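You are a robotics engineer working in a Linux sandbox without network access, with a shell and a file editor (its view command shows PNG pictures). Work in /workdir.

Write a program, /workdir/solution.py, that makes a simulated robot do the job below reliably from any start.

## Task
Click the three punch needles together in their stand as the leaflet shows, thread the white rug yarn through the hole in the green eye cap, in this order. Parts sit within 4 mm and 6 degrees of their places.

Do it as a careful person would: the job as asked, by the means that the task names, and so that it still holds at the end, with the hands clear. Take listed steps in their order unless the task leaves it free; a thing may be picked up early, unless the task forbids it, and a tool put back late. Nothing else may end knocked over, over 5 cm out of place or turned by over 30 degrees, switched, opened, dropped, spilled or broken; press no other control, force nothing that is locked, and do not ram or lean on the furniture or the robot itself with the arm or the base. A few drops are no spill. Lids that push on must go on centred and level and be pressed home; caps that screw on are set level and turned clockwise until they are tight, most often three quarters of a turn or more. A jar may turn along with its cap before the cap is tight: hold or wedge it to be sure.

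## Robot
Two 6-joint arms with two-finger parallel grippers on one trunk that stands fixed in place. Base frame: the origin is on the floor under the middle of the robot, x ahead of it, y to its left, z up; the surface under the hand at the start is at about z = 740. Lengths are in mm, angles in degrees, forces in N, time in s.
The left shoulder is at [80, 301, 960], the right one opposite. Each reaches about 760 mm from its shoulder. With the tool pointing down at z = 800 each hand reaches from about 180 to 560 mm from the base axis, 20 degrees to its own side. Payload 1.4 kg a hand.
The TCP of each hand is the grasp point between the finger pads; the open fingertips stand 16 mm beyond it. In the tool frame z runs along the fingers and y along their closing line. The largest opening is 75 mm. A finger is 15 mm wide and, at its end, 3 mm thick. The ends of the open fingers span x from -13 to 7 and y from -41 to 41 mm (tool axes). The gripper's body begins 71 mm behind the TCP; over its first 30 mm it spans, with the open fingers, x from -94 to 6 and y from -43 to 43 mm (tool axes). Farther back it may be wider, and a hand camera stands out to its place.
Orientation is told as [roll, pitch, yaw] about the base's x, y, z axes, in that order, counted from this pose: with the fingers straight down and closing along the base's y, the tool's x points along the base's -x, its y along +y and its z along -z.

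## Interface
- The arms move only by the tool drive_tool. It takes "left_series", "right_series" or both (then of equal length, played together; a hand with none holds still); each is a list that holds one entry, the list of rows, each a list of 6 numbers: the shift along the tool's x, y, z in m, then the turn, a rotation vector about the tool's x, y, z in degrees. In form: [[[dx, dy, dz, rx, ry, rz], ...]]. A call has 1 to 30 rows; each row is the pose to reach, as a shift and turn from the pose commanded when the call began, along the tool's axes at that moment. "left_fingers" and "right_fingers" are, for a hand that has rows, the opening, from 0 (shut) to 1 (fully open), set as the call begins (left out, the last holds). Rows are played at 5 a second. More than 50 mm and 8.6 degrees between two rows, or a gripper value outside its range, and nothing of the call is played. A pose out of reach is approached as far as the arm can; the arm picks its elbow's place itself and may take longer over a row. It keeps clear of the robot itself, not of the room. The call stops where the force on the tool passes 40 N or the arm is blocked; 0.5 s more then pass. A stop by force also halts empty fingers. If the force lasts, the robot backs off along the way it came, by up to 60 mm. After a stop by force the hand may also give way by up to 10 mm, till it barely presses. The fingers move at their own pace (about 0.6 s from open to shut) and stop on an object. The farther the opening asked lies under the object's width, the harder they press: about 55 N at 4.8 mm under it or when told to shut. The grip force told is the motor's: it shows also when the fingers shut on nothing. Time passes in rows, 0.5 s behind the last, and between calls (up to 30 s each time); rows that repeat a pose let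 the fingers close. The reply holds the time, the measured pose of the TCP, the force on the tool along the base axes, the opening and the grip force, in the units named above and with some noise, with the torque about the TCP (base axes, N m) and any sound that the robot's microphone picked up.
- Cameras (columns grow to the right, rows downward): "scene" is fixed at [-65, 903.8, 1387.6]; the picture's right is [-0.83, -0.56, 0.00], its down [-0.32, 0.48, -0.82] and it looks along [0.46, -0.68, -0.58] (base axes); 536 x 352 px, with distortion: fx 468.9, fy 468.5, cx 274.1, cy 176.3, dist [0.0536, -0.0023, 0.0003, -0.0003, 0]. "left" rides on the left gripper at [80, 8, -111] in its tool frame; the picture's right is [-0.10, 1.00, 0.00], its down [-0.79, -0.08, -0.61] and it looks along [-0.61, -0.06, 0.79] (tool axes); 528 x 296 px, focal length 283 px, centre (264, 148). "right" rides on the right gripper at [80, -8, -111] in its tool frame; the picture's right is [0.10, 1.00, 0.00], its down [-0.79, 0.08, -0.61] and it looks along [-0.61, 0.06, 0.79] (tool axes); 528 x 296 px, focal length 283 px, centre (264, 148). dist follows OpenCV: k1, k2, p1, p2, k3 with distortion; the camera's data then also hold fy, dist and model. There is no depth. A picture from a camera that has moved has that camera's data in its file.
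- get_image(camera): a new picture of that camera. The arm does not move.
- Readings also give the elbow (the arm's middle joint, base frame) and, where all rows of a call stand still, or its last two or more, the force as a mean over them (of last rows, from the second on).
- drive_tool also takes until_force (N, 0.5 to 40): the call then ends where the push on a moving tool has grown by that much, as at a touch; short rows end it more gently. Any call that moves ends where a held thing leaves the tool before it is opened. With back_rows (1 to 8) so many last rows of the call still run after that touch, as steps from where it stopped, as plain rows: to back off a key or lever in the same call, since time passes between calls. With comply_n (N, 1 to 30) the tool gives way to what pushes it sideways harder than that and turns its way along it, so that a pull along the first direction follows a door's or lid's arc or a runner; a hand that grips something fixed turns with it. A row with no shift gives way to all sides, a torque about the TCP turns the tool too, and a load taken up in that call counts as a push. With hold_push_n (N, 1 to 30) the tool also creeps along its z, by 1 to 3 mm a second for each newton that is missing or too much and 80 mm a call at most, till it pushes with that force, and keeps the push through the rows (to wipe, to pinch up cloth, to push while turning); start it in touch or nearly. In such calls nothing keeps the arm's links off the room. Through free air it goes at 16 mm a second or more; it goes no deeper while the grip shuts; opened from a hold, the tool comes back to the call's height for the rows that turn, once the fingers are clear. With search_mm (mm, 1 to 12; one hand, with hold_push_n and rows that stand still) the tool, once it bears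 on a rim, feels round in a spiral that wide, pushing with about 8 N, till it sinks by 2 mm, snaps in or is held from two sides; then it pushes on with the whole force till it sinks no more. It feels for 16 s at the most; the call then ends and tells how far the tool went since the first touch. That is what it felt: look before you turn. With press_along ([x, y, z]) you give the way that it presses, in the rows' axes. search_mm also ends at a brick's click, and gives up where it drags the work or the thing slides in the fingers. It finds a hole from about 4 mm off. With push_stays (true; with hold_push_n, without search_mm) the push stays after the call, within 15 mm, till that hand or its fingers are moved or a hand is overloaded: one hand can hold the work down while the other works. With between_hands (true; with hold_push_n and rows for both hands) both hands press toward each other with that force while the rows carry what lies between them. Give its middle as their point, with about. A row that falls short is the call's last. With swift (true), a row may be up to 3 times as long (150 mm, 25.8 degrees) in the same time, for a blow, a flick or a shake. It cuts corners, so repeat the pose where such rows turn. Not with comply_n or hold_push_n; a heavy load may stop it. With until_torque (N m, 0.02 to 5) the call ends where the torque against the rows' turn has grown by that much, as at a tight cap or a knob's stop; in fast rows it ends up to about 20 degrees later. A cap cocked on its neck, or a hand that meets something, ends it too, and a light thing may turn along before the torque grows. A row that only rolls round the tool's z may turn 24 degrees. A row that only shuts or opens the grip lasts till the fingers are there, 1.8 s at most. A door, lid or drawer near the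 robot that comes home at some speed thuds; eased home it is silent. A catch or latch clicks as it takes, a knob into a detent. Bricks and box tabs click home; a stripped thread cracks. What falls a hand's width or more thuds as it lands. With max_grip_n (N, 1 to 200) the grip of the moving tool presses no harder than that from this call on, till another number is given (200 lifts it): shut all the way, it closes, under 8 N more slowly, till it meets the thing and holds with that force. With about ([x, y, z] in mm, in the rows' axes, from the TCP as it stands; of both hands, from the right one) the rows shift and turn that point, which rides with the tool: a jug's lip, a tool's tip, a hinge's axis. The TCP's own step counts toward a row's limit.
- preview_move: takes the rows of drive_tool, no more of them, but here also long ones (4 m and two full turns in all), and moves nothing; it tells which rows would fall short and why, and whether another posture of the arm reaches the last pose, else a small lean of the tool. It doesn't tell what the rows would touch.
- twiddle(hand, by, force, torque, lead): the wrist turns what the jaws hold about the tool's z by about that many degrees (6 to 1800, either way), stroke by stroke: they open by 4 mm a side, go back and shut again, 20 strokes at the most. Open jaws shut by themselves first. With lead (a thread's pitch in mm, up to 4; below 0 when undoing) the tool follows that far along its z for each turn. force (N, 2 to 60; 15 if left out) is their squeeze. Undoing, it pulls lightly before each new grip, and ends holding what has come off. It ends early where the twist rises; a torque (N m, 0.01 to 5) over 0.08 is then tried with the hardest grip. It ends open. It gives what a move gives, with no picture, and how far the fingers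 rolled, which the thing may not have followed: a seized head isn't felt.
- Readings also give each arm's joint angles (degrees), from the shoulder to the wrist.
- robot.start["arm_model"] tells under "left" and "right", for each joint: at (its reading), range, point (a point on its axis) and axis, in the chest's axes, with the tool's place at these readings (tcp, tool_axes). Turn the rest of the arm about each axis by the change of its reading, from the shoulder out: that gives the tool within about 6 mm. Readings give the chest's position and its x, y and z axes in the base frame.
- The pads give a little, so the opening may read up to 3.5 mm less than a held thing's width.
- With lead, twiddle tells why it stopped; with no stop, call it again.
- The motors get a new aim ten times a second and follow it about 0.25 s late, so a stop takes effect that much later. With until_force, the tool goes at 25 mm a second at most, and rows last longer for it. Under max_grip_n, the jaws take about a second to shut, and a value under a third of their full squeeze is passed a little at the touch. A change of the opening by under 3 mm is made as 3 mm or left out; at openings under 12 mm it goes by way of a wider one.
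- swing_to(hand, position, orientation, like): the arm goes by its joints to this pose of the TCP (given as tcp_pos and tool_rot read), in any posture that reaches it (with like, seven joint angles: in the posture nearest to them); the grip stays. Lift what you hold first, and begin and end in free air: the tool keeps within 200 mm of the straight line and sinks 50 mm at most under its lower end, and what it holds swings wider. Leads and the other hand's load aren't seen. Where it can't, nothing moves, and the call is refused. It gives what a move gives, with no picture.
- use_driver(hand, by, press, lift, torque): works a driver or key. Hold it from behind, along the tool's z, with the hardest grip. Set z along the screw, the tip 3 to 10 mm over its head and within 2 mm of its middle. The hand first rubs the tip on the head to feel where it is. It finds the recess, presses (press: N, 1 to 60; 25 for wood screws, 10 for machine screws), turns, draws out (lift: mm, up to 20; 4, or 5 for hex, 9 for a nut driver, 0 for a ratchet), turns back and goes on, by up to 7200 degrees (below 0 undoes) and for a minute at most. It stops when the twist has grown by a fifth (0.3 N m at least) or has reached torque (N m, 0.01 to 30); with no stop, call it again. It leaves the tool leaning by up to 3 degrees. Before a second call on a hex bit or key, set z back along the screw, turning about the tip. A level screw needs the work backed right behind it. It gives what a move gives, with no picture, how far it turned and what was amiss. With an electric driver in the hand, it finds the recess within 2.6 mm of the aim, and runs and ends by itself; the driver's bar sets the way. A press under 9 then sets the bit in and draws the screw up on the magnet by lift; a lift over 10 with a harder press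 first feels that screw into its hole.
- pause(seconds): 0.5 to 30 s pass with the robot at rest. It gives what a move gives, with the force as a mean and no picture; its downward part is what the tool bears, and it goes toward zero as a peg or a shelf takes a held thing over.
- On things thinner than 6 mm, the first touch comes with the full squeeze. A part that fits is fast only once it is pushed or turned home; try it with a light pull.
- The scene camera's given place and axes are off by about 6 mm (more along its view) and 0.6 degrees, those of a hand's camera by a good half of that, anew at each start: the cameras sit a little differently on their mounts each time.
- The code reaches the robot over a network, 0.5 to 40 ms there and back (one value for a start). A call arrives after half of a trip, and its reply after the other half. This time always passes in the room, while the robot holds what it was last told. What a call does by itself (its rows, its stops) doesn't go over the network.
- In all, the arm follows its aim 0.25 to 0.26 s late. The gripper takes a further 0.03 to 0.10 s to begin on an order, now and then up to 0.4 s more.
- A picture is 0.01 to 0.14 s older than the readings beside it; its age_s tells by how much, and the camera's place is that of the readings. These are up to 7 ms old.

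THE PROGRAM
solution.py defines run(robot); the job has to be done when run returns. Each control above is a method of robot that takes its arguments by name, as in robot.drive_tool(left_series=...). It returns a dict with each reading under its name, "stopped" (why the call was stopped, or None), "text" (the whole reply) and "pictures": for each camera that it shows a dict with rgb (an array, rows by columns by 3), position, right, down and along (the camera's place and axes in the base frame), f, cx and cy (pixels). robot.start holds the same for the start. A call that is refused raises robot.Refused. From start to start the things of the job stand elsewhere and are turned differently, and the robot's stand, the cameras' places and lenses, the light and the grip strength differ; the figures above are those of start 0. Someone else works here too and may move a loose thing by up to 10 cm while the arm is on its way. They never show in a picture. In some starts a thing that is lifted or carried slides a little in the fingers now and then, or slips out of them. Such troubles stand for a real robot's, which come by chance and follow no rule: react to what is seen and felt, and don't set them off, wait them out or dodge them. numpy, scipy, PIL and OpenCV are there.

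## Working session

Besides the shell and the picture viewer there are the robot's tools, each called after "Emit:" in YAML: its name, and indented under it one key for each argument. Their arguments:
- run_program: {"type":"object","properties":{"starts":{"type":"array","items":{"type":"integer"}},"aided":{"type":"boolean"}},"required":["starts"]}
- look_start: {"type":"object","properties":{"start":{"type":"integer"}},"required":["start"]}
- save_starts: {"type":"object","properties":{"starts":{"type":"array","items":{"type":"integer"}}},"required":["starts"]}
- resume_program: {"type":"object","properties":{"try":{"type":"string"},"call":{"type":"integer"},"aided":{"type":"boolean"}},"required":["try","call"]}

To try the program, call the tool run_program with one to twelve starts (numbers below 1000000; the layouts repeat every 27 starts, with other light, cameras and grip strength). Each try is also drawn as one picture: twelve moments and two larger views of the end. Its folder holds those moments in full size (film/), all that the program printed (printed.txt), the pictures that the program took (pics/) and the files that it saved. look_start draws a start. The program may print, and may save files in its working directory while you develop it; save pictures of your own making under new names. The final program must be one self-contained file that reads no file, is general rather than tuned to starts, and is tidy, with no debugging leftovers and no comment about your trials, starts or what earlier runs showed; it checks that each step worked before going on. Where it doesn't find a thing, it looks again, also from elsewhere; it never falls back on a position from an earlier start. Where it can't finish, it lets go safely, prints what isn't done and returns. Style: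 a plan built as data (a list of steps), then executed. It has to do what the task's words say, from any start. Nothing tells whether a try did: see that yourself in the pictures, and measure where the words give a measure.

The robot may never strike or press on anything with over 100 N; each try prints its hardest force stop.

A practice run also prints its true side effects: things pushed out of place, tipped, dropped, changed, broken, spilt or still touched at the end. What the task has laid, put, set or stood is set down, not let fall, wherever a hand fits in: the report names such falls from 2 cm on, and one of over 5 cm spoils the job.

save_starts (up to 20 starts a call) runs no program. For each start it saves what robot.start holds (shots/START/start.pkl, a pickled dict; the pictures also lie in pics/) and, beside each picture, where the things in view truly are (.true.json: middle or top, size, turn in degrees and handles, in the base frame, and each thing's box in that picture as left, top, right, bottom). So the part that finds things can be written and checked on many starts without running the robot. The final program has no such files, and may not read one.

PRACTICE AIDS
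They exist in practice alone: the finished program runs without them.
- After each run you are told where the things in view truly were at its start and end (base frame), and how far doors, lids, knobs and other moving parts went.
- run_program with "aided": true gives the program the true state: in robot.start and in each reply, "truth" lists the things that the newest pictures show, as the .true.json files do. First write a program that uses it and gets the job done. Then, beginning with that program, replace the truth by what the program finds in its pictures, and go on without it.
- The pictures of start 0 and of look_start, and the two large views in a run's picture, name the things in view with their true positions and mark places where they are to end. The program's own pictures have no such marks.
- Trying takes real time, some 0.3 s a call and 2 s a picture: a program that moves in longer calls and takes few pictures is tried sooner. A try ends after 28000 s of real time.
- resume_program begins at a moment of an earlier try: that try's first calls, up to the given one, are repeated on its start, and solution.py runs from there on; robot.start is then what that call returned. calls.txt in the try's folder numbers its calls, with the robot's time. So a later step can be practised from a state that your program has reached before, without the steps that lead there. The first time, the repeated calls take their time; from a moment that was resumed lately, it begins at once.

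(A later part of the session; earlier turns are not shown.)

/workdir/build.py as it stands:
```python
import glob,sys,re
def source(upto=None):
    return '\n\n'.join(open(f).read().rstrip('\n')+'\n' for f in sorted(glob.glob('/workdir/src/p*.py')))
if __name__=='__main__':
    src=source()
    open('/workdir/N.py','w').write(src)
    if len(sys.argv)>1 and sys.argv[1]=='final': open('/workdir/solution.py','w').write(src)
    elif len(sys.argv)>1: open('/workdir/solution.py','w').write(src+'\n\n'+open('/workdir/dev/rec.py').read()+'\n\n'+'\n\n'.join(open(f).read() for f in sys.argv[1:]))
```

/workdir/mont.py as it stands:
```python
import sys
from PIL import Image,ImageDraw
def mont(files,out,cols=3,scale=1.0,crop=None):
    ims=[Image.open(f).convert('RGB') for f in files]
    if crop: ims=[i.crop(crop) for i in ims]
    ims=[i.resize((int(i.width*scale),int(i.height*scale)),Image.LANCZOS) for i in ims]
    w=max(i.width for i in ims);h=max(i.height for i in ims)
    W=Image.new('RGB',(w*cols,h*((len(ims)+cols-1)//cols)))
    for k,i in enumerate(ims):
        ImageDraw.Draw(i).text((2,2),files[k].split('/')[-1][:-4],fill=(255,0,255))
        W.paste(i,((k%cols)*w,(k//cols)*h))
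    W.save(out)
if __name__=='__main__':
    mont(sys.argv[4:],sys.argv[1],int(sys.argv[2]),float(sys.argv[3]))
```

Emit:
run_program:
  starts: [0,5,9,18]
  aided: true

```text
start 0: the program crashed; ended at 0 s after 0 calls; force stops 0; side effects: none; picture: runs/028_start0/film.png
truly, at the start (base frame, mm): needle stand middle [514.0, 172.0, 763.0], turned 98.0 degrees; red needle point middle [482.0, 600.0, 748.0], turned 48.0 degrees; blue needle point middle [371.0, 197.0, 748.0], turned 162.0 degrees; green needle point middle [413.0, 464.0, 748.0], turned -56.0 degrees; red needle handle middle [436.0, 133.0, 753.0], turned -32.0 degrees; red eye cap middle [311.0, 30.0, 753.0], turned -177.0 degrees; blue needle handle middle [297.0, 190.0, 753.0], turned -122.0 degrees; blue eye cap middle [423.0, 223.0, 753.0], turned -4.0 degrees; green needle handle middle [354.0, 250.0, 753.0], turned 129.0 degrees; green eye cap middle [253.0, 440.0, 753.0], turned 20.0 degrees; white rug yarn middle [523.0, -133.0, 743.0]; point block middle [481.0, 405.0, 760.0], turned -90.0 degrees; handle rest middle [431.0, -50.0, 750.0], turned -90.0 degrees; needle leaflet middle [709.0, 259.0, 873.0], turned -94.0 degrees; rug wool skein middle [610.0, -134.0, 775.0], turned -60.0 degrees
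truly, at the end (base frame, mm): needle stand middle [514.0, 172.0, 763.0], turned 98.0 degrees; red needle point middle [482.0, 600.0, 748.0], turned 48.0 degrees; blue needle point middle [371.0, 197.0, 748.0], turned 162.0 degrees; green needle point middle [413.0, 464.0, 748.0], turned -56.0 degrees; red needle handle middle [436.0, 133.0, 753.0], turned -32.0 degrees; red eye cap middle [311.0, 30.0, 753.0], turned -177.0 degrees; blue needle handle middle [297.0, 190.0, 753.0], turned -122.0 degrees; blue eye cap middle [423.0, 223.0, 753.0], turned -4.0 degrees; green needle handle middle [354.0, 250.0, 753.0], turned 129.0 degrees; green eye cap middle [253.0, 440.0, 753.0], turned 20.0 degrees; white rug yarn middle [523.0, -133.0, 743.0]; point block middle [481.0, 405.0, 760.0], turned -90.0 degrees; handle rest middle [431.0, -50.0, 750.0], turned -90.0 degrees; needle leaflet middle [709.0, 259.0, 873.0], turned -94.0 degrees; rug wool skein middle [610.0, -134.0, 775.0], turned -60.0 degrees
Traceback (most recent call last):
  File "solution.py", line 2808, in run
    else: real_run(robot)
          ~~~~~~~~^^^^^^^
  File "solution.py", line 2653, in run
    if execute(cell, plan):
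       ~~~~~~~^^^^^^^^^^^^
  File "solution.py", line 2796, in execute
    def execute(cell,plan): PLANNED[0]=plan;CELL[0]=cell;return ex(cell,plan)
                                                                ~~^^^^^^^^^^^
  File "solution.py", line 2638, in execute
    step.action(cell, *step.arguments)
    ~~~~~~~~~~~^^^^^^^^^^^^^^^^^^^^^^^
  File "solution.py", line 2720, in call
    log('  '*DEPTH[0]+f'>{fn.__name__}',*[f'{x.hand} p{x.pitch} r{x.roll:.0f} s{x.score:.2f}' if isinstance(x,Grasp) else x for x in args],f'[call {cell.robot.n}]');DEPTH[0]+=1
    ~~~^^^^^^^^^^^^^^^^^^^^^^^^^^^^^^^^^^^^^^^^^^^^^^^^^^^^^^^^^^^^^^^^^^^^^^^^^^^^^^^^^^^^^^^^^^^^^^^^^^^^^^^^^^^^^^^^^^^^^^^^^^^^^^^^^^^^^^^^^^^^^^^^^^^^^^^^^^^^^
  File "solution.py", line 2676, in log
    with np.printoptions(precision=2,suppress=True,linewidth=220): print(*a,file=LOG[0],flush=True)
                                                                   ~~~~~^^^^^^^^^^^^^^^^^^^^^^^^^^^
TypeError: print() got an unexpected keyword argument 'file'

During handling of the above exception, another exception occurred:

Traceback (most recent call last):
  File "solution.py", line 2809, in run
    except Exception: log(traceback.format_exc());builtins.print(traceback.format_exc()[-200:])
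                      ~~~^^^^^^^^^^^^^^^^^^^^^^^^
  File "solution.py", line 2676, in log
    with np.printoptions(precision=2,suppress=True,linewidth=220): print(*a,file=LOG[0],flush=True)
                                                                   ~~~~~^^^^^^^^^^^^^^^^^^^^^^^^^^^
TypeError: print() got an unexpected keyword argument 'file'

start 5: the program crashed; ended at 0 s after 0 calls; force stops 0; side effects: none; picture: runs/028_start5/film.png
truly, at the start (base frame, mm): needle stand middle [446.0, 230.0, 763.0], turned -90.0 degrees; red needle point middle [316.0, 458.0, 748.0], turned 81.0 degrees; blue needle point middle [554.0, 544.0, 748.0], turned -117.0 degrees; green needle point middle [253.0, 390.0, 748.0], turned -142.0 degrees; red needle handle middle [566.0, 115.0, 753.0], turned -64.0 degrees; red eye cap middle [586.0, 299.0, 753.0], turned 80.0 degrees; blue needle handle middle [324.0, 165.0, 753.0], turned 115.0 degrees; blue eye cap middle [539.0, 276.0, 753.0], turned -38.0 degrees; green needle handle middle [531.0, 188.0, 753.0], turned 126.0 degrees; green eye cap middle [344.0, 20.0, 753.0], turned -54.0 degrees; white rug yarn middle [427.0, -126.0, 745.0]; rug wool skein middle [335.0, -161.0, 773.0], turned 4.0 degrees; handle rest middle [431.0, 0.0, 750.0], turned -90.0 degrees; point block middle [481.0, 455.0, 760.0], turned -90.0 degrees
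truly, at the end (base frame, mm): needle stand middle [446.0, 230.0, 763.0], turned -90.0 degrees; red needle point middle [316.0, 458.0, 748.0], turned 81.0 degrees; blue needle point middle [554.0, 544.0, 748.0], turned -117.0 degrees; green needle point middle [253.0, 390.0, 748.0], turned -142.0 degrees; red needle handle middle [566.0, 115.0, 753.0], turned -64.0 degrees; red eye cap middle [586.0, 299.0, 753.0], turned 80.0 degrees; blue needle handle middle [324.0, 165.0, 753.0], turned 115.0 degrees; blue eye cap middle [539.0, 276.0, 753.0], turned -38.0 degrees; green needle handle middle [531.0, 188.0, 753.0], turned 126.0 degrees; green eye cap middle [344.0, 20.0, 753.0], turned -54.0 degrees; white rug yarn middle [427.0, -126.0, 745.0]; rug wool skein middle [335.0, -161.0, 773.0], turned 4.0 degrees; handle rest middle [431.0, 0.0, 750.0], turned -90.0 degrees; point block middle [481.0, 455.0, 760.0], turned -90.0 degrees
Traceback (most recent call last):
  File "solution.py", line 2808, in run
    else: real_run(robot)
          ~~~~~~~~^^^^^^^
  File "solution.py", line 2653, in run
    if execute(cell, plan):
       ~~~~~~~^^^^^^^^^^^^
  File "solution.py", line 2796, in execute
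    def execute(cell,plan): PLANNED[0]=plan;CELL[0]=cell;return ex(cell,plan)
                                                                ~~^^^^^^^^^^^
  File "solution.py", line 2638, in execute
    step.action(cell, *step.arguments)
    ~~~~~~~~~~~^^^^^^^^^^^^^^^^^^^^^^^
  File "solution.py", line 2720, in call
    log('  '*DEPTH[0]+f'>{fn.__name__}',*[f'{x.hand} p{x.pitch} r{x.roll:.0f} s{x.score:.2f}' if isinstance(x,Grasp) else x for x in args],f'[call {cell.robot.n}]');DEPTH[0]+=1
    ~~~^^^^^^^^^^^^^^^^^^^^^^^^^^^^^^^^^^^^^^^^^^^^^^^^^^^^^^^^^^^^^^^^^^^^^^^^^^^^^^^^^^^^^^^^^^^^^^^^^^^^^^^^^^^^^^^^^^^^^^^^^^^^^^^^^^^^^^^^^^^^^^^^^^^^^^^^^^^^^
  File "solution.py", line 2676, in log
    with np.printoptions(precision=2,suppress=True,linewidth=220): print(*a,file=LOG[0],flush=True)
                                                                   ~~~~~^^^^^^^^^^^^^^^^^^^^^^^^^^^
TypeError: print() got an unexpected keyword argument 'file'

During handling of the above exception, another exception occurred:

Traceback (most recent call last):
  File "solution.py", line 2809, in run
    except Exception: log(traceback.format_exc());builtins.print(traceback.format_exc()[-200:])
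                      ~~~^^^^^^^^^^^^^^^^^^^^^^^^
  File "solution.py", line 2676, in log
    with np.printoptions(precision=2,suppress=True,linewidth=220): print(*a,file=LOG[0],flush=True)
                                                                   ~~~~~^^^^^^^^^^^^^^^^^^^^^^^^^^^
TypeError: print() got an unexpected keyword argument 'file'

start 9: the program crashed; ended at 0 s after 0 calls; force stops 0; side effects: none; picture: runs/028_start9/film.png
truly, at the start (base frame, mm): needle stand middle [437.0, 170.0, 763.0], turned -89.0 degrees; red needle point middle [314.0, 345.0, 748.0], turned -171.0 degrees; blue needle point middle [378.0, 435.0, 748.0], turned -161.0 degrees; green needle point middle [591.0, 242.0, 748.0], turned -56.0 degrees; red needle handle middle [526.0, 151.0, 753.0], turned 177.0 degrees; red eye cap middle [554.0, 535.0, 753.0], turned 20.0 degrees; blue needle handle middle [369.0, -8.0, 759.0], turned -157.0 degrees; blue eye cap middle [594.0, 297.0, 753.0], turned 96.0 degrees; green needle handle middle [358.0, 50.0, 753.0], turned -107.0 degrees; green eye cap middle [246.0, 173.0, 753.0], turned 175.0 degrees; white rug yarn middle [523.0, -139.0, 742.0]; handle rest middle [427.0, -60.0, 750.0], turned -89.0 degrees; point block middle [481.0, 405.0, 760.0], turned -90.0 degrees; rug wool skein middle [617.0, -184.0, 775.0], turned -65.0 degrees
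truly, at the end (base frame, mm): needle stand middle [437.0, 170.0, 763.0], turned -89.0 degrees; red needle point middle [314.0, 345.0, 748.0], turned -171.0 degrees; blue needle point middle [378.0, 435.0, 748.0], turned -161.0 degrees; green needle point middle [591.0, 242.0, 748.0], turned -56.0 degrees; red needle handle middle [526.0, 151.0, 753.0], turned 177.0 degrees; red eye cap middle [554.0, 535.0, 753.0], turned 20.0 degrees; blue needle handle middle [369.0, -8.0, 759.0], turned -157.0 degrees; blue eye cap middle [594.0, 297.0, 753.0], turned 96.0 degrees; green needle handle middle [358.0, 50.0, 753.0], turned -107.0 degrees; green eye cap middle [246.0, 173.0, 753.0], turned 175.0 degrees; white rug yarn middle [523.0, -139.0, 742.0]; handle rest middle [427.0, -60.0, 750.0], turned -89.0 degrees; point block middle [481.0, 405.0, 760.0], turned -90.0 degrees; rug wool skein middle [617.0, -184.0, 775.0], turned -65.0 degrees
Traceback (most recent call last):
  File "solution.py", line 2808, in run
    else: real_run(robot)
          ~~~~~~~~^^^^^^^
  File "solution.py", line 2653, in run
    if execute(cell, plan):
       ~~~~~~~^^^^^^^^^^^^
  File "solution.py", line 2796, in execute
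    def execute(cell,plan): PLANNED[0]=plan;CELL[0]=cell;return ex(cell,plan)
                                                                ~~^^^^^^^^^^^
  File "solution.py", line 2638, in execute
    step.action(cell, *step.arguments)
    ~~~~~~~~~~~^^^^^^^^^^^^^^^^^^^^^^^
  File "solution.py", line 2720, in call
    log('  '*DEPTH[0]+f'>{fn.__name__}',*[f'{x.hand} p{x.pitch} r{x.roll:.0f} s{x.score:.2f}' if isinstance(x,Grasp) else x for x in args],f'[call {cell.robot.n}]');DEPTH[0]+=1
    ~~~^^^^^^^^^^^^^^^^^^^^^^^^^^^^^^^^^^^^^^^^^^^^^^^^^^^^^^^^^^^^^^^^^^^^^^^^^^^^^^^^^^^^^^^^^^^^^^^^^^^^^^^^^^^^^^^^^^^^^^^^^^^^^^^^^^^^^^^^^^^^^^^^^^^^^^^^^^^^^
  File "solution.py", line 2676, in log
    with np.printoptions(precision=2,suppress=True,linewidth=220): print(*a,file=LOG[0],flush=True)
                                                                   ~~~~~^^^^^^^^^^^^^^^^^^^^^^^^^^^
TypeError: print() got an unexpected keyword argument 'file'

During handling of the above exception, another exception occurred:

Traceback (most recent call last):
  File "solution.py", line 2809, in run
    except Exception: log(traceback.format_exc());builtins.print(traceback.format_exc()[-200:])
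                      ~~~^^^^^^^^^^^^^^^^^^^^^^^^
  File "solution.py", line 2676, in log
    with np.printoptions(precision=2,suppress=True,linewidth=220): print(*a,file=LOG[0],flush=True)
                                                                   ~~~~~^^^^^^^^^^^^^^^^^^^^^^^^^^^
TypeError: print() got an unexpected keyword argument 'file'

start 18: the program crashed; ended at 0 s after 0 calls; force stops 0; side effects: none; picture: runs/028_start18/film.png
truly, at the start (base frame, mm): needle stand middle [496.0, 230.0, 763.0], turned -90.0 degrees; red needle point middle [487.0, 520.0, 748.0], turned -148.0 degrees; blue needle point middle [420.0, 160.0, 748.0], turned -84.0 degrees; green needle point middle [311.0, 526.0, 748.0], turned 117.0 degrees; red needle handle middle [380.0, 212.0, 753.0], turned -79.0 degrees; red eye cap middle [592.0, 484.0, 753.0], turned 109.0 degrees; blue needle handle middle [405.0, 5.0, 753.0], turned -62.0 degrees; blue eye cap middle [261.0, 232.0, 753.0], turned -23.0 degrees; green needle handle middle [600.0, 129.0, 753.0], turned 140.0 degrees; green eye cap middle [358.0, 295.0, 753.0], turned 3.0 degrees; white rug yarn middle [583.0, -57.0, 744.0]; handle rest middle [488.0, -17.0, 750.0], turned -78.0 degrees; point block middle [531.0, 455.0, 760.0], turned -90.0 degrees; rug wool skein middle [629.0, -71.0, 777.0], turned -104.0 degrees
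truly, at the end (base frame, mm): needle stand middle [496.0, 230.0, 763.0], turned -90.0 degrees; red needle point middle [487.0, 520.0, 748.0], turned -148.0 degrees; blue needle point middle [420.0, 160.0, 748.0], turned -84.0 degrees; green needle point middle [311.0, 526.0, 748.0], turned 117.0 degrees; red needle handle middle [380.0, 212.0, 753.0], turned -79.0 degrees; red eye cap middle [592.0, 484.0, 753.0], turned 109.0 degrees; blue needle handle middle [405.0, 5.0, 753.0], turned -62.0 degrees; blue eye cap middle [261.0, 232.0, 753.0], turned -23.0 degrees; green needle handle middle [600.0, 129.0, 753.0], turned 140.0 degrees; green eye cap middle [358.0, 295.0, 753.0], turned 3.0 degrees; white rug yarn middle [583.0, -57.0, 744.0]; handle rest middle [488.0, -17.0, 750.0], turned -78.0 degrees; point block middle [531.0, 455.0, 760.0], turned -90.0 degrees; rug wool skein middle [629.0, -71.0, 777.0], turned -104.0 degrees
Traceback (most recent call last):
  File "solution.py", line 2808, in run
    else: real_run(robot)
          ~~~~~~~~^^^^^^^
  File "solution.py", line 2653, in run
    if execute(cell, plan):
       ~~~~~~~^^^^^^^^^^^^
  File "solution.py", line 2796, in execute
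    def execute(cell,plan): PLANNED[0]=plan;CELL[0]=cell;return ex(cell,plan)
                                                                ~~^^^^^^^^^^^
  File "solution.py", line 2638, in execute
    step.action(cell, *step.arguments)
    ~~~~~~~~~~~^^^^^^^^^^^^^^^^^^^^^^^
  File "solution.py", line 2720, in call
    log('  '*DEPTH[0]+f'>{fn.__name__}',*[f'{x.hand} p{x.pitch} r{x.roll:.0f} s{x.score:.2f}' if isinstance(x,Grasp) else x for x in args],f'[call {cell.robot.n}]');DEPTH[0]+=1
    ~~~^^^^^^^^^^^^^^^^^^^^^^^^^^^^^^^^^^^^^^^^^^^^^^^^^^^^^^^^^^^^^^^^^^^^^^^^^^^^^^^^^^^^^^^^^^^^^^^^^^^^^^^^^^^^^^^^^^^^^^^^^^^^^^^^^^^^^^^^^^^^^^^^^^^^^^^^^^^^^
  File "solution.py", line 2676, in log
    with np.printoptions(precision=2,suppress=True,linewidth=220): print(*a,file=LOG[0],flush=True)
                                                                   ~~~~~^^^^^^^^^^^^^^^^^^^^^^^^^^^
TypeError: print() got an unexpected keyword argument 'file'

During handling of the above exception, another exception occurred:

Traceback (most recent call last):
  File "solution.py", line 2809, in run
    except Exception: log(traceback.format_exc());builtins.print(traceback.format_exc()[-200:])
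                      ~~~^^^^^^^^^^^^^^^^^^^^^^^^
  File "solution.py", line 2676, in log
    with np.printoptions(precision=2,suppress=True,linewidth=220): print(*a,file=LOG[0],flush=True)
                                                                   ~~~~~^^^^^^^^^^^^^^^^^^^^^^^^^^^
TypeError: print() got an unexpected keyword argument 'file'
```

```bash
cd /workdir && sed -i 's/: print(\*a,file=LOG\[0\],flush=True)/: __import__("builtins").print(*a,file=LOG[0],flush=True)/' dev/rec.py && grep -n builtins dev/rec.py && python3 build.py dev/trace.py dev/full.py && rm -rf runs/028*
```

```text
16:    with np.printoptions(precision=2,suppress=True,linewidth=220): __import__("builtins").print(*a,file=LOG[0],flush=True)
```

Emit:
run_program:
  starts: [0,18]
  aided: true

```text
start 0: the program ran to its end; ended at 652 s after 322 calls; force stops 0; side effects: pn point14 is still touched; picture: runs/029_start0/film.png
truly, at the start (base frame, mm): needle stand middle [514.0, 172.0, 763.0], turned 98.0 degrees; red needle point middle [482.0, 600.0, 748.0], turned 48.0 degrees; blue needle point middle [371.0, 197.0, 748.0], turned 162.0 degrees; green needle point middle [413.0, 464.0, 748.0], turned -56.0 degrees; red needle handle middle [436.0, 133.0, 753.0], turned -32.0 degrees; red eye cap middle [311.0, 30.0, 753.0], turned -177.0 degrees; blue needle handle middle [297.0, 190.0, 753.0], turned -122.0 degrees; blue eye cap middle [423.0, 223.0, 753.0], turned -4.0 degrees; green needle handle middle [354.0, 250.0, 753.0], turned 129.0 degrees; green eye cap middle [253.0, 440.0, 753.0], turned 20.0 degrees; white rug yarn middle [523.0, -133.0, 743.0]; point block middle [481.0, 405.0, 760.0], turned -90.0 degrees; handle rest middle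 [431.0, -50.0, 750.0], turned -90.0 degrees; needle leaflet middle [709.0, 259.0, 873.0], turned -94.0 degrees; rug wool skein middle [610.0, -134.0, 775.0], turned -60.0 degrees
truly, at the end (base frame, mm): needle stand middle [514.0, 172.0, 763.0], turned 98.0 degrees; red needle point middle [516.0, 97.0, 919.0], turned -51.0 degrees; blue needle point middle [506.0, 171.0, 782.0], turned 79.0 degrees; green needle point middle [413.0, 464.0, 748.0], turned -56.0 degrees; red needle handle middle [436.0, 133.0, 753.0], turned -32.0 degrees; red eye cap middle [311.0, 30.0, 753.0], turned -177.0 degrees; blue needle handle middle [297.0, 190.0, 753.0], turned -122.0 degrees; blue eye cap middle [423.0, 223.0, 753.0], turned -4.0 degrees; green needle handle middle [354.0, 250.0, 753.0], turned 129.0 degrees; green eye cap middle [253.0, 440.0, 753.0], turned 20.0 degrees; white rug yarn middle [523.0, -133.0, 743.0]; handle rest middle [431.0, -50.0, 750.0], turned -90.0 degrees; needle leaflet middle [709.0, 259.0, 873.0], turned -94.0 degrees; rug wool skein middle [610.0, -134.0, 775.0], turned -60.0 degrees; point block middle [481.0, 405.0, 760.0], turned -90.0 degrees
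END calls 322 t 652 cpu 45 fails 7 left 21 ['put the red point in its place']

start 18: the program ran to its end; ended at 547 s after 322 calls; force stops 1, the hardest at 40 N; side effects: none; picture: runs/029_start18/film.png
truly, at the start (base frame, mm): needle stand middle [496.0, 230.0, 763.0], turned -90.0 degrees; red needle point middle [487.0, 520.0, 748.0], turned -148.0 degrees; blue needle point middle [420.0, 160.0, 748.0], turned -84.0 degrees; green needle point middle [311.0, 526.0, 748.0], turned 117.0 degrees; red needle handle middle [380.0, 212.0, 753.0], turned -79.0 degrees; red eye cap middle [592.0, 484.0, 753.0], turned 109.0 degrees; blue needle handle middle [405.0, 5.0, 753.0], turned -62.0 degrees; blue eye cap middle [261.0, 232.0, 753.0], turned -23.0 degrees; green needle handle middle [600.0, 129.0, 753.0], turned 140.0 degrees; green eye cap middle [358.0, 295.0, 753.0], turned 3.0 degrees; white rug yarn middle [583.0, -57.0, 744.0]; handle rest middle [488.0, -17.0, 750.0], turned -78.0 degrees; point block middle [531.0, 455.0, 760.0], turned -90.0 degrees; rug wool skein middle [629.0, -71.0, 777.0], turned -104.0 degrees
truly, at the end (base frame, mm): needle stand middle [496.0, 230.0, 763.0], turned -90.0 degrees; red needle point middle [487.0, 520.0, 748.0], turned -148.0 degrees; blue needle point middle [361.0, 106.0, 748.0], turned -86.0 degrees; green needle point middle [311.0, 526.0, 748.0], turned 117.0 degrees; red needle handle middle [380.0, 212.0, 753.0], turned -79.0 degrees; red eye cap middle [592.0, 484.0, 753.0], turned 109.0 degrees; blue needle handle middle [405.0, 5.0, 753.0], turned -62.0 degrees; blue eye cap middle [261.0, 232.0, 753.0], turned -23.0 degrees; green needle handle middle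 [600.0, 129.0, 753.0], turned 140.0 degrees; green eye cap middle [358.0, 295.0, 753.0], turned 3.0 degrees; white rug yarn middle [583.0, -57.0, 744.0]; point block middle [531.0, 455.0, 760.0], turned -90.0 degrees
END calls 322 t 547 cpu 46 fails 5 left 22 ['put the blue point in its place']
```

```bash
cd /workdir && grep -v "^ *fingers\|checkpoint" runs/029_start0/log.txt | cut -c1-190 | sed -n '21,135p'
```

```text
  look 20 r found 0 missed [] 
  TROUBLE the stand is not in sight of both hands
PRINT Could not look the table over: the stand is not in sight of both hands
>recover [call 56]
>survey [call 57]
  look 21 r found 0 missed [] 
  look 22 r found 0 missed [] 
  look 23 r found 0 missed [] 
  look 24 r found 0 missed [] 
  look 25 r found 0 missed [] 
  look 26 r found 0 missed [] 
  look 27 l found 0 missed [] 
  look 28 l found 0 missed [] 
  look 29 l found 0 missed [] 
  look 30 l found 0 missed [] 
  look 31 l found 0 missed [] 
  look 32 l found 0 missed [] 
  look 33 l found 0 missed [] 
  look 34 l found 0 missed [] 
  look 35 l found 0 missed [] 
  look 36 l found 0 missed [] 
  look 37 l found 0 missed [] 
  look 38 r found 0 missed [] 
  look 39 r found 0 missed [] 
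  look 40 r found 0 missed [] 
known 10 missing set() furniture ['leaflet', 'skein', 'point block', 'handle rest'] [0.92 0.62 0.27] yarn (array([ 415., -234.,  742.]), 620)
>set_in_place blue point [call 110]
  >locate blue point [call 110]
    >confirm_part blue point [call 110]
      look 41 r found 6 missed [] blue point: 71/72 moved 0.6 err [-0.3  0.8  0.2] tilt 89/90 yaw 162 z 748
      look 42 r found 4 missed ['red point', 'green handle'] blue point: 58/70 moved 1.1 err [-0.3  0.5  0.1] tilt 89/90 yaw 162 z 748
      >note_parts blue point [call 114]
   direct left -50 90.0 0.28
  >pick blue point left p-50 r90 s0.28 [call 114]
    >close_on blue point left p-50 r90 s0.28 [call 114]
      look 43 l found 6 missed ['red cap'] blue point: 47/62 moved 1.1 err [-0.1  0.8 -0. ] tilt 90/90 yaw 162 z 748
      look 44 l found 5 missed ['stand', 'blue cap'] blue point: 33/58 moved 1.1 err [-0.2  0.7 -0. ] tilt 90/90 yaw 162 z 748
    look 45 l found 6 missed ['red cap'] blue point: 15/30 moved 0.7 err [-0.1  0.3 -0. ] tilt 91/90 yaw 162 z 799
  >seat blue point [call 127]
    look 46 l found 4 missed [] blue point: 48/48 moved 1.5 err [-0.2  0.2  1.1] tilt 1/1 yaw 121 z 838
    TROUBLE no camera can be brought near
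  TROUBLE no camera can be brought near
PRINT Could not put the blue point in its place: no camera can be brought near
>recover [call 130]
  >put_aside blue point [call 131]
    >lay_down blue point [call 131]
      look 47 l found 6 missed ['blue point', 'green handle'] blue point: - moved 1.3 err [-0.1 -1.7  0.1] tilt 90/89 yaw -47 z 798
>set_in_place blue point [call 139]
  >locate blue point [call 139]
    >confirm_part blue point [call 139]
      look 48 r found 4 missed [] blue point: 61/70 moved 2.4 err [ 0.4  0.5 -0. ] tilt 90/90 yaw -47 z 748
      look 49 r found 3 missed [] blue point: 56/66 moved 0.1 err [ 0.3  0.4 -0.1] tilt 90/90 yaw -47 z 748
      >note_parts blue point [call 144]
   direct left -50 90.0 0.39
  >pick blue point left p-50 r90 s0.39 [call 144]
    >close_on blue point left p-50 r90 s0.39 [call 144]
      look 50 l found 6 missed ['green handle'] blue point: 47/62 moved 0.3 err [ 0.4 -0.2 -0.1] tilt 90/90 yaw -47 z 748
      look 51 l found 5 missed ['stand', 'green handle'] blue point: 37/56 moved 1.5 err [ 1.1 -0.   0.1] tilt 90/90 yaw -47 z 748
    look 52 l found 5 missed ['blue point', 'green handle'] blue point: - moved 0.9 err [1.6 0.8 0.2] tilt 90/91 yaw -44 z 799
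  >seat blue point [call 158]
    look 53 l found 4 missed [] blue point: 48/50 moved 1.7 err [-0.2  0.5 -0.8] tilt 1/0 yaw 80 z 841
    look 54 r found 3 missed ['blue point', 'green point', 'green handle', 'red cap'] blue point: - moved 0.1 err [ 0.9 -0.1  0.3] tilt 0/1 yaw 79 z 825
    look 55 r found 3 missed ['blue point', 'green point', 'green handle'] blue point: - moved 0.0 err [ 1.3 -0.6  0.1] tilt 0/0 yaw 79 z 817
    look 56 l found 4 missed [] blue point: 50/50 moved 1.9 err [0.  0.8 0.6] tilt 0/0 yaw 79 z 817
    look 57 r found 2 missed ['blue point', 'green point', 'green handle', 'red cap'] blue point: - moved 0.1 err [ 0.7 -0.3  0.3] tilt 0/0 yaw 79 z 816
    look 58 l found 2 missed ['stand', 'green handle'] blue point: 50/50 moved 2.0 err [-0.5  1.3  0.9] tilt 0/0 yaw 79 z 816
  >check_seated blue point [call 181]
    look 59 l found 5 missed [] blue point: 30/30 moved 0.0 err [ 0.  -0.1  0.5] tilt 0/0 yaw 79 z 782
>set_in_place red point [call 183]
  >locate red point [call 183]
    >confirm_part red point [call 183]
      look 60 l found 2 missed [] red point: 56/66 moved 0.3 err [-3.  -0.4  0.4] tilt 91/90 yaw 48 z 748
      look 61 l found 1 missed [] red point: 64/68 moved 0.1 err [-2.9 -0.3  0.3] tilt 90/90 yaw 48 z 748
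      >note_parts red point [call 187]
   direct left -55 90.0 0.51
  >pick red point left p-55 r90 s0.51 [call 187]
    >close_on red point left p-55 r90 s0.51 [call 187]
      look 62 l found 5 missed ['stand'] red point: 52/60 moved 0.3 err [-2.9  0.  -0.2] tilt 90/90 yaw 48 z 748
      look 63 l found 3 missed ['stand', 'red handle'] red point: 40/58 moved 0.0 err [-2.9  0.  -0.2] tilt 90/90 yaw 48 z 748
    look 64 l found 3 missed ['stand', 'red handle'] red point: 14/30 moved 0.9 err [-3.2  1.2  0.5] tilt 90/90 yaw 48 z 793
  >seat red point [call 197]
    look 65 l found 7 missed [] red point: 39/48 moved 1.8 err [0.4 0.3 0.8] tilt 1/0 yaw -31 z 837
    TROUBLE no camera can be brought near
  TROUBLE no camera can be brought near
PRINT Could not put the red point in its place: no camera can be brought near
>recover [call 200]
  >put_aside red point [call 201]
    >lay_down red point [call 201]
      look 66 l found 2 missed ['red point'] red point: - moved 1.5 err [1.2 0.3 0.1] tilt 90/89 yaw -28 z 802
>set_in_place red point [call 211]
  >locate red point [call 211]
    >confirm_part red point [call 211]
      look 67 r found 3 missed ['blue cap'] red point: 58/66 moved 2.8 err [ 0.5 -0.7 -0.2] tilt 90/90 yaw -29 z 748
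      look 68 r found 4 missed [] red point: 58/68 moved 0.3 err [ 0.5 -0.4 -0.1] tilt 91/90 yaw -29 z 748
      >note_parts red point [call 216]
   direct left -55 90.0 0.51
  >pick red point left p-55 r90 s0.51 [call 216]
    >close_on red point left p-55 r90 s0.51 [call 216]
      look 69 l found 3 missed [] red point: 53/60 moved 0.1 err [ 0.6 -0.5 -0.1] tilt 91/90 yaw -29 z 748
      look 70 l found 4 missed [] red point: 41/58 moved 0.1 err [ 0.6 -0.5 -0.1] tilt 91/90 yaw -29 z 748
    look 71 l found 2 missed ['red point'] red point: - moved 0.8 err [ 0.9 -1.2 -0.3] tilt 91/90 yaw -29 z 798
  >seat red point [call 230]
    look 72 l found 6 missed [] red point: 41/49 moved 1.5 err [0.5 0.2 0.8] tilt 1/0 yaw -27 z 837
    TROUBLE no camera can be brought near
  TROUBLE no camera can be brought near
PRINT Could not put the red point in its place: no camera can be brought near
>recover [call 233]
  >put_aside red point [call 234]
    >lay_down red point [call 234]
      look 73 l found 5 missed ['red point'] red point: - moved 0.2 err [ 0.6 -1.3  0.3] tilt 90/89 yaw 108 z 799
>set_in_place red point [call 243]
  >locate red point [call 243]
    >confirm_part red point [call 243]
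      look 74 l found 2 missed ['blue cap'] red point: 64/68 moved 3.5 err [ 0.9 -1.3 -0.2] tilt 90/90 yaw 108 z 748
      look 75 l found 2 missed ['blue cap'] red point: 59/66 moved 0.1 err [ 0.9 -1.4 -0.2] tilt 90/90 yaw 108 z 748
```

```bash
cd /workdir && python3 mont.py v/m.png 3 0.5 runs/029_start0/o01[5-9]*.png runs/029_start0/o020*.png runs/029_start0/o03[5-9]*.png runs/029_start0/o040*.png; grep -v "^ *fingers\|checkpoint" runs/029_start18/log.txt | cut -c1-170 | sed -n '21,62p'; grep PRINT runs/029*/log.txt | cut -c1-200
```

```text
  look 20 r found 0 missed [] 
known 10 missing set() furniture ['leaflet', 'skein', 'point block', 'handle rest'] [0.81 0.65 0.31] yarn (array([ 625., 1746.,  742.]), 1008)
>set_in_place blue point [call 56]
  >locate blue point [call 56]
    >confirm_part blue point [call 56]
      look 21 r found 4 missed [] blue point: 50/68 moved 0.3 err [-0.3  0.4  0.1] tilt 90/90 yaw -84 z 748
      look 22 r found 4 missed [] blue point: 72/72 moved 0.9 err [-0.3  0.4  0.2] tilt 90/90 yaw -84 z 748
      >note_parts blue point [call 60]
   direct left -75 90.0 0.0
  >pick blue point left p-75 r90 s0.03 [call 60]
    >close_on blue point left p-75 r90 s0.03 [call 60]
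      look 23 l found 4 missed [] blue point: 44/68 moved 0.3 err [-0.6  0.3  0.2] tilt 90/90 yaw -84 z 748
      look 24 l found 3 missed [] blue point: 39/66 moved 0.1 err [-0.5  0.4  0.2] tilt 90/90 yaw -84 z 748
    look 25 l found 3 missed ['blue point'] blue point: - moved 0.6 err [-0.3  0.7  0. ] tilt 90/90 yaw -84 z 799
  >lay_down blue point [call 71]
    look 26 l found 4 missed [] blue point: 22/40 moved 0.9 err [-0.7  0.6  1.2] tilt 91/90 yaw -145 z 798
  >locate blue point [call 77]
    >confirm_part blue point [call 77]
      look 27 l found 3 missed [] blue point: 61/70 moved 2.8 err [-0.2  0.1  0.2] tilt 90/90 yaw -144 z 748
      look 28 l found 3 missed [] blue point: 57/65 moved 0.3 err [-0.2  0.5  0.3] tilt 90/90 yaw -144 z 748
      >note_parts blue point [call 81]
   direct left -90 90.0 0.0
  >pick blue point left p-90 r90 s0.03 [call 81]
    >close_on blue point left p-90 r90 s0.03 [call 81]
      look 29 l found 4 missed [] blue point: 61/70 moved 0.1 err [-0.2  0.5  0.3] tilt 90/90 yaw -144 z 748
      look 30 l found 4 missed [] blue point: 55/68 moved 0.0 err [-0.2  0.5  0.3] tilt 90/90 yaw -144 z 748
    look 31 l found 5 missed [] blue point: 36/45 moved 0.4 err [-0.3  0.6 -0.2] tilt 89/90 yaw -145 z 796
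  >lay_down blue point [call 93]
    look 32 l found 2 missed [] blue point: 37/46 moved 0.9 err [-0.4  0.1 -1. ] tilt 89/91 yaw 177 z 798
  >locate blue point [call 100]
    >confirm_part blue point [call 100]
      look 33 l found 2 missed [] blue point: 63/70 moved 0.8 err [0.5 0.6 0.2] tilt 90/90 yaw 177 z 748
      look 34 l found 2 missed [] blue point: 71/72 moved 0.2 err [0.2 0.7 0.3] tilt 90/90 yaw 177 z 748
      >note_parts blue point [call 104]
   direct left -90 90.0 0.0
  TROUBLE no hand can both take and seat the blue point
PRINT Could not put the blue point in its place: no hand can both take and seat the blue point
>recover [call 104]
>set_in_place blue point [call 106]
  >locate blue point [call 106]
    >confirm_part blue point [call 106]
      look 35 l found 4 missed [] blue point: 62/70 moved 0.1 err [0.3 0.5 0.3] tilt 90/90 yaw 177 z 748
runs/029_start0/log.txt:PRINT Could not look the table over: the stand is not in sight of both hands
runs/029_start0/log.txt:PRINT Could not put the blue point in its place: no camera can be brought near
runs/029_start0/log.txt:PRINT Could not put the red point in its place: no camera can be brought near
runs/029_start0/log.txt:PRINT Could not put the red point in its place: no camera can be brought near
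runs/029_start0/log.txt:PRINT Could not put the red point in its place: no camera can be brought near
runs/029_start0/log.txt:PRINT Could not put the red point in its place: no camera can be brought near
runs/029_start0/log.txt:PRINT Could not put the red point in its place: no camera can be brought near
runs/029_start0/log.txt:PRINT While clearing the left hand: there is no place to lay the red point
runs/029_start0/log.txt:PRINT While clearing the left hand: there is no place to lay the red point
runs/029_start0/log.txt:PRINT While clearing the left hand: there is no place to lay the red point
runs/029_start0/log.txt:PRINT Not done: put the red point in its place
runs/029_start0/log.txt:PRINT Not done: put the green point in its place
runs/029_start0/log.txt:PRINT Not done: put the blue handle in its place
runs/029_start0/log.txt:PRINT Not done: click the blue handle home
runs/029_start0/log.txt:PRINT Not done: put the red handle in its place
runs/029_start0/log.txt:PRINT Not done: click the red handle home
runs/029_start0/log.txt:PRINT Not done: put the green handle in its place
runs/029_start0/log.txt:PRINT Not done: click the green handle home
runs/029_start0/log.txt:PRINT Not done: put the blue cap in its place
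runs/029_start0/log.txt:PRINT Not done: click the blue cap home
runs/029_start0/log.txt:PRINT Not done: turn the eye of the blue cap across the stand
runs/029_start0/log.txt:PRINT Not done: put the red cap in its place
runs/029_start0/log.txt:PRINT Not done: click the red cap home
runs/029_start0/log.txt:PRINT Not done: turn the eye of the red cap across the stand
runs/029_start0/log.txt:PRINT Not done: put the green cap in its place
runs/029_start0/log.txt:PRINT Not done: click the green cap home
runs/029_start0/log.txt:PRINT Not done: turn the eye of the green cap across the stand
runs/029_start0/log.txt:PRINT Not done: take the end of the yarn
runs/029_start0/log.txt:PRINT Not done: push the yarn into the green eye
runs/029_start0/log.txt:PRINT Not done: draw the yarn through the green eye
runs/029_start0/log.txt:PRINT Not done: take the hands away
runs/029_start18/log.txt:PRINT Could not put the blue point in its place: no hand can both take and seat the blue point
runs/029_start18/log.txt:PRINT Could not put the blue point in its place: no hand can both take and seat the blue point
runs/029_start18/log.txt:PRINT Could not put the blue point in its place: no hand can both take and seat the blue point
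runs/029_start18/log.txt:PRINT Could not put the blue point in its place: no hand can both take and seat the blue point
runs/029_start18/log.txt:PRINT Could not put the blue point in its place: the right arm stopped short: stopped in row 1 (right hand): the force on the tool passed its limit at 40 N (the reading
runs/029_start18/log.txt:PRINT Not done: put the blue point in its place
runs/029_start18/log.txt:PRINT Not done: put the red point in its place
runs/029_start18/log.txt:PRINT Not done: put the green point in its place
runs/029_start18/log.txt:PRINT Not done: put the blue handle in its place
runs/029_start18/log.txt:PRINT Not done: click the blue handle home
runs/029_start18/log.txt:PRINT Not done: put the red handle in its place
runs/029_start18/log.txt:PRINT Not done: click the red handle home
runs/029_start18/log.txt:PRINT Not done: put the green handle in its place
runs/029_start18/log.txt:PRINT Not done: click the green handle home
runs/029_start18/log.txt:PRINT Not done: put the blue cap in its place
runs/029_start18/log.txt:PRINT Not done: click the blue cap home
runs/029_start18/log.txt:PRINT Not done: turn the eye of the blue cap across the stand
runs/029_start18/log.txt:PRINT Not done: put the red cap in its place
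runs/029_start18/log.txt:PRINT Not done: click the red cap home
runs/029_start18/log.txt:PRINT Not done: turn the eye of the red cap across the stand
runs/029_start18/log.txt:PRINT Not done: put the green cap in its place
runs/029_start18/log.txt:PRINT Not done: click the green cap home
runs/029_start18/log.txt:PRINT Not done: turn the eye of the green cap across the stand
runs/029_start18/log.txt:PRINT Not done: take the end of the yarn
runs/029_start18/log.txt:PRINT Not done: push the yarn into the green eye
runs/029_start18/log.txt:PRINT Not done: draw the yarn through the green eye
runs/029_start18/log.txt:PRINT Not done: take the hands away
```

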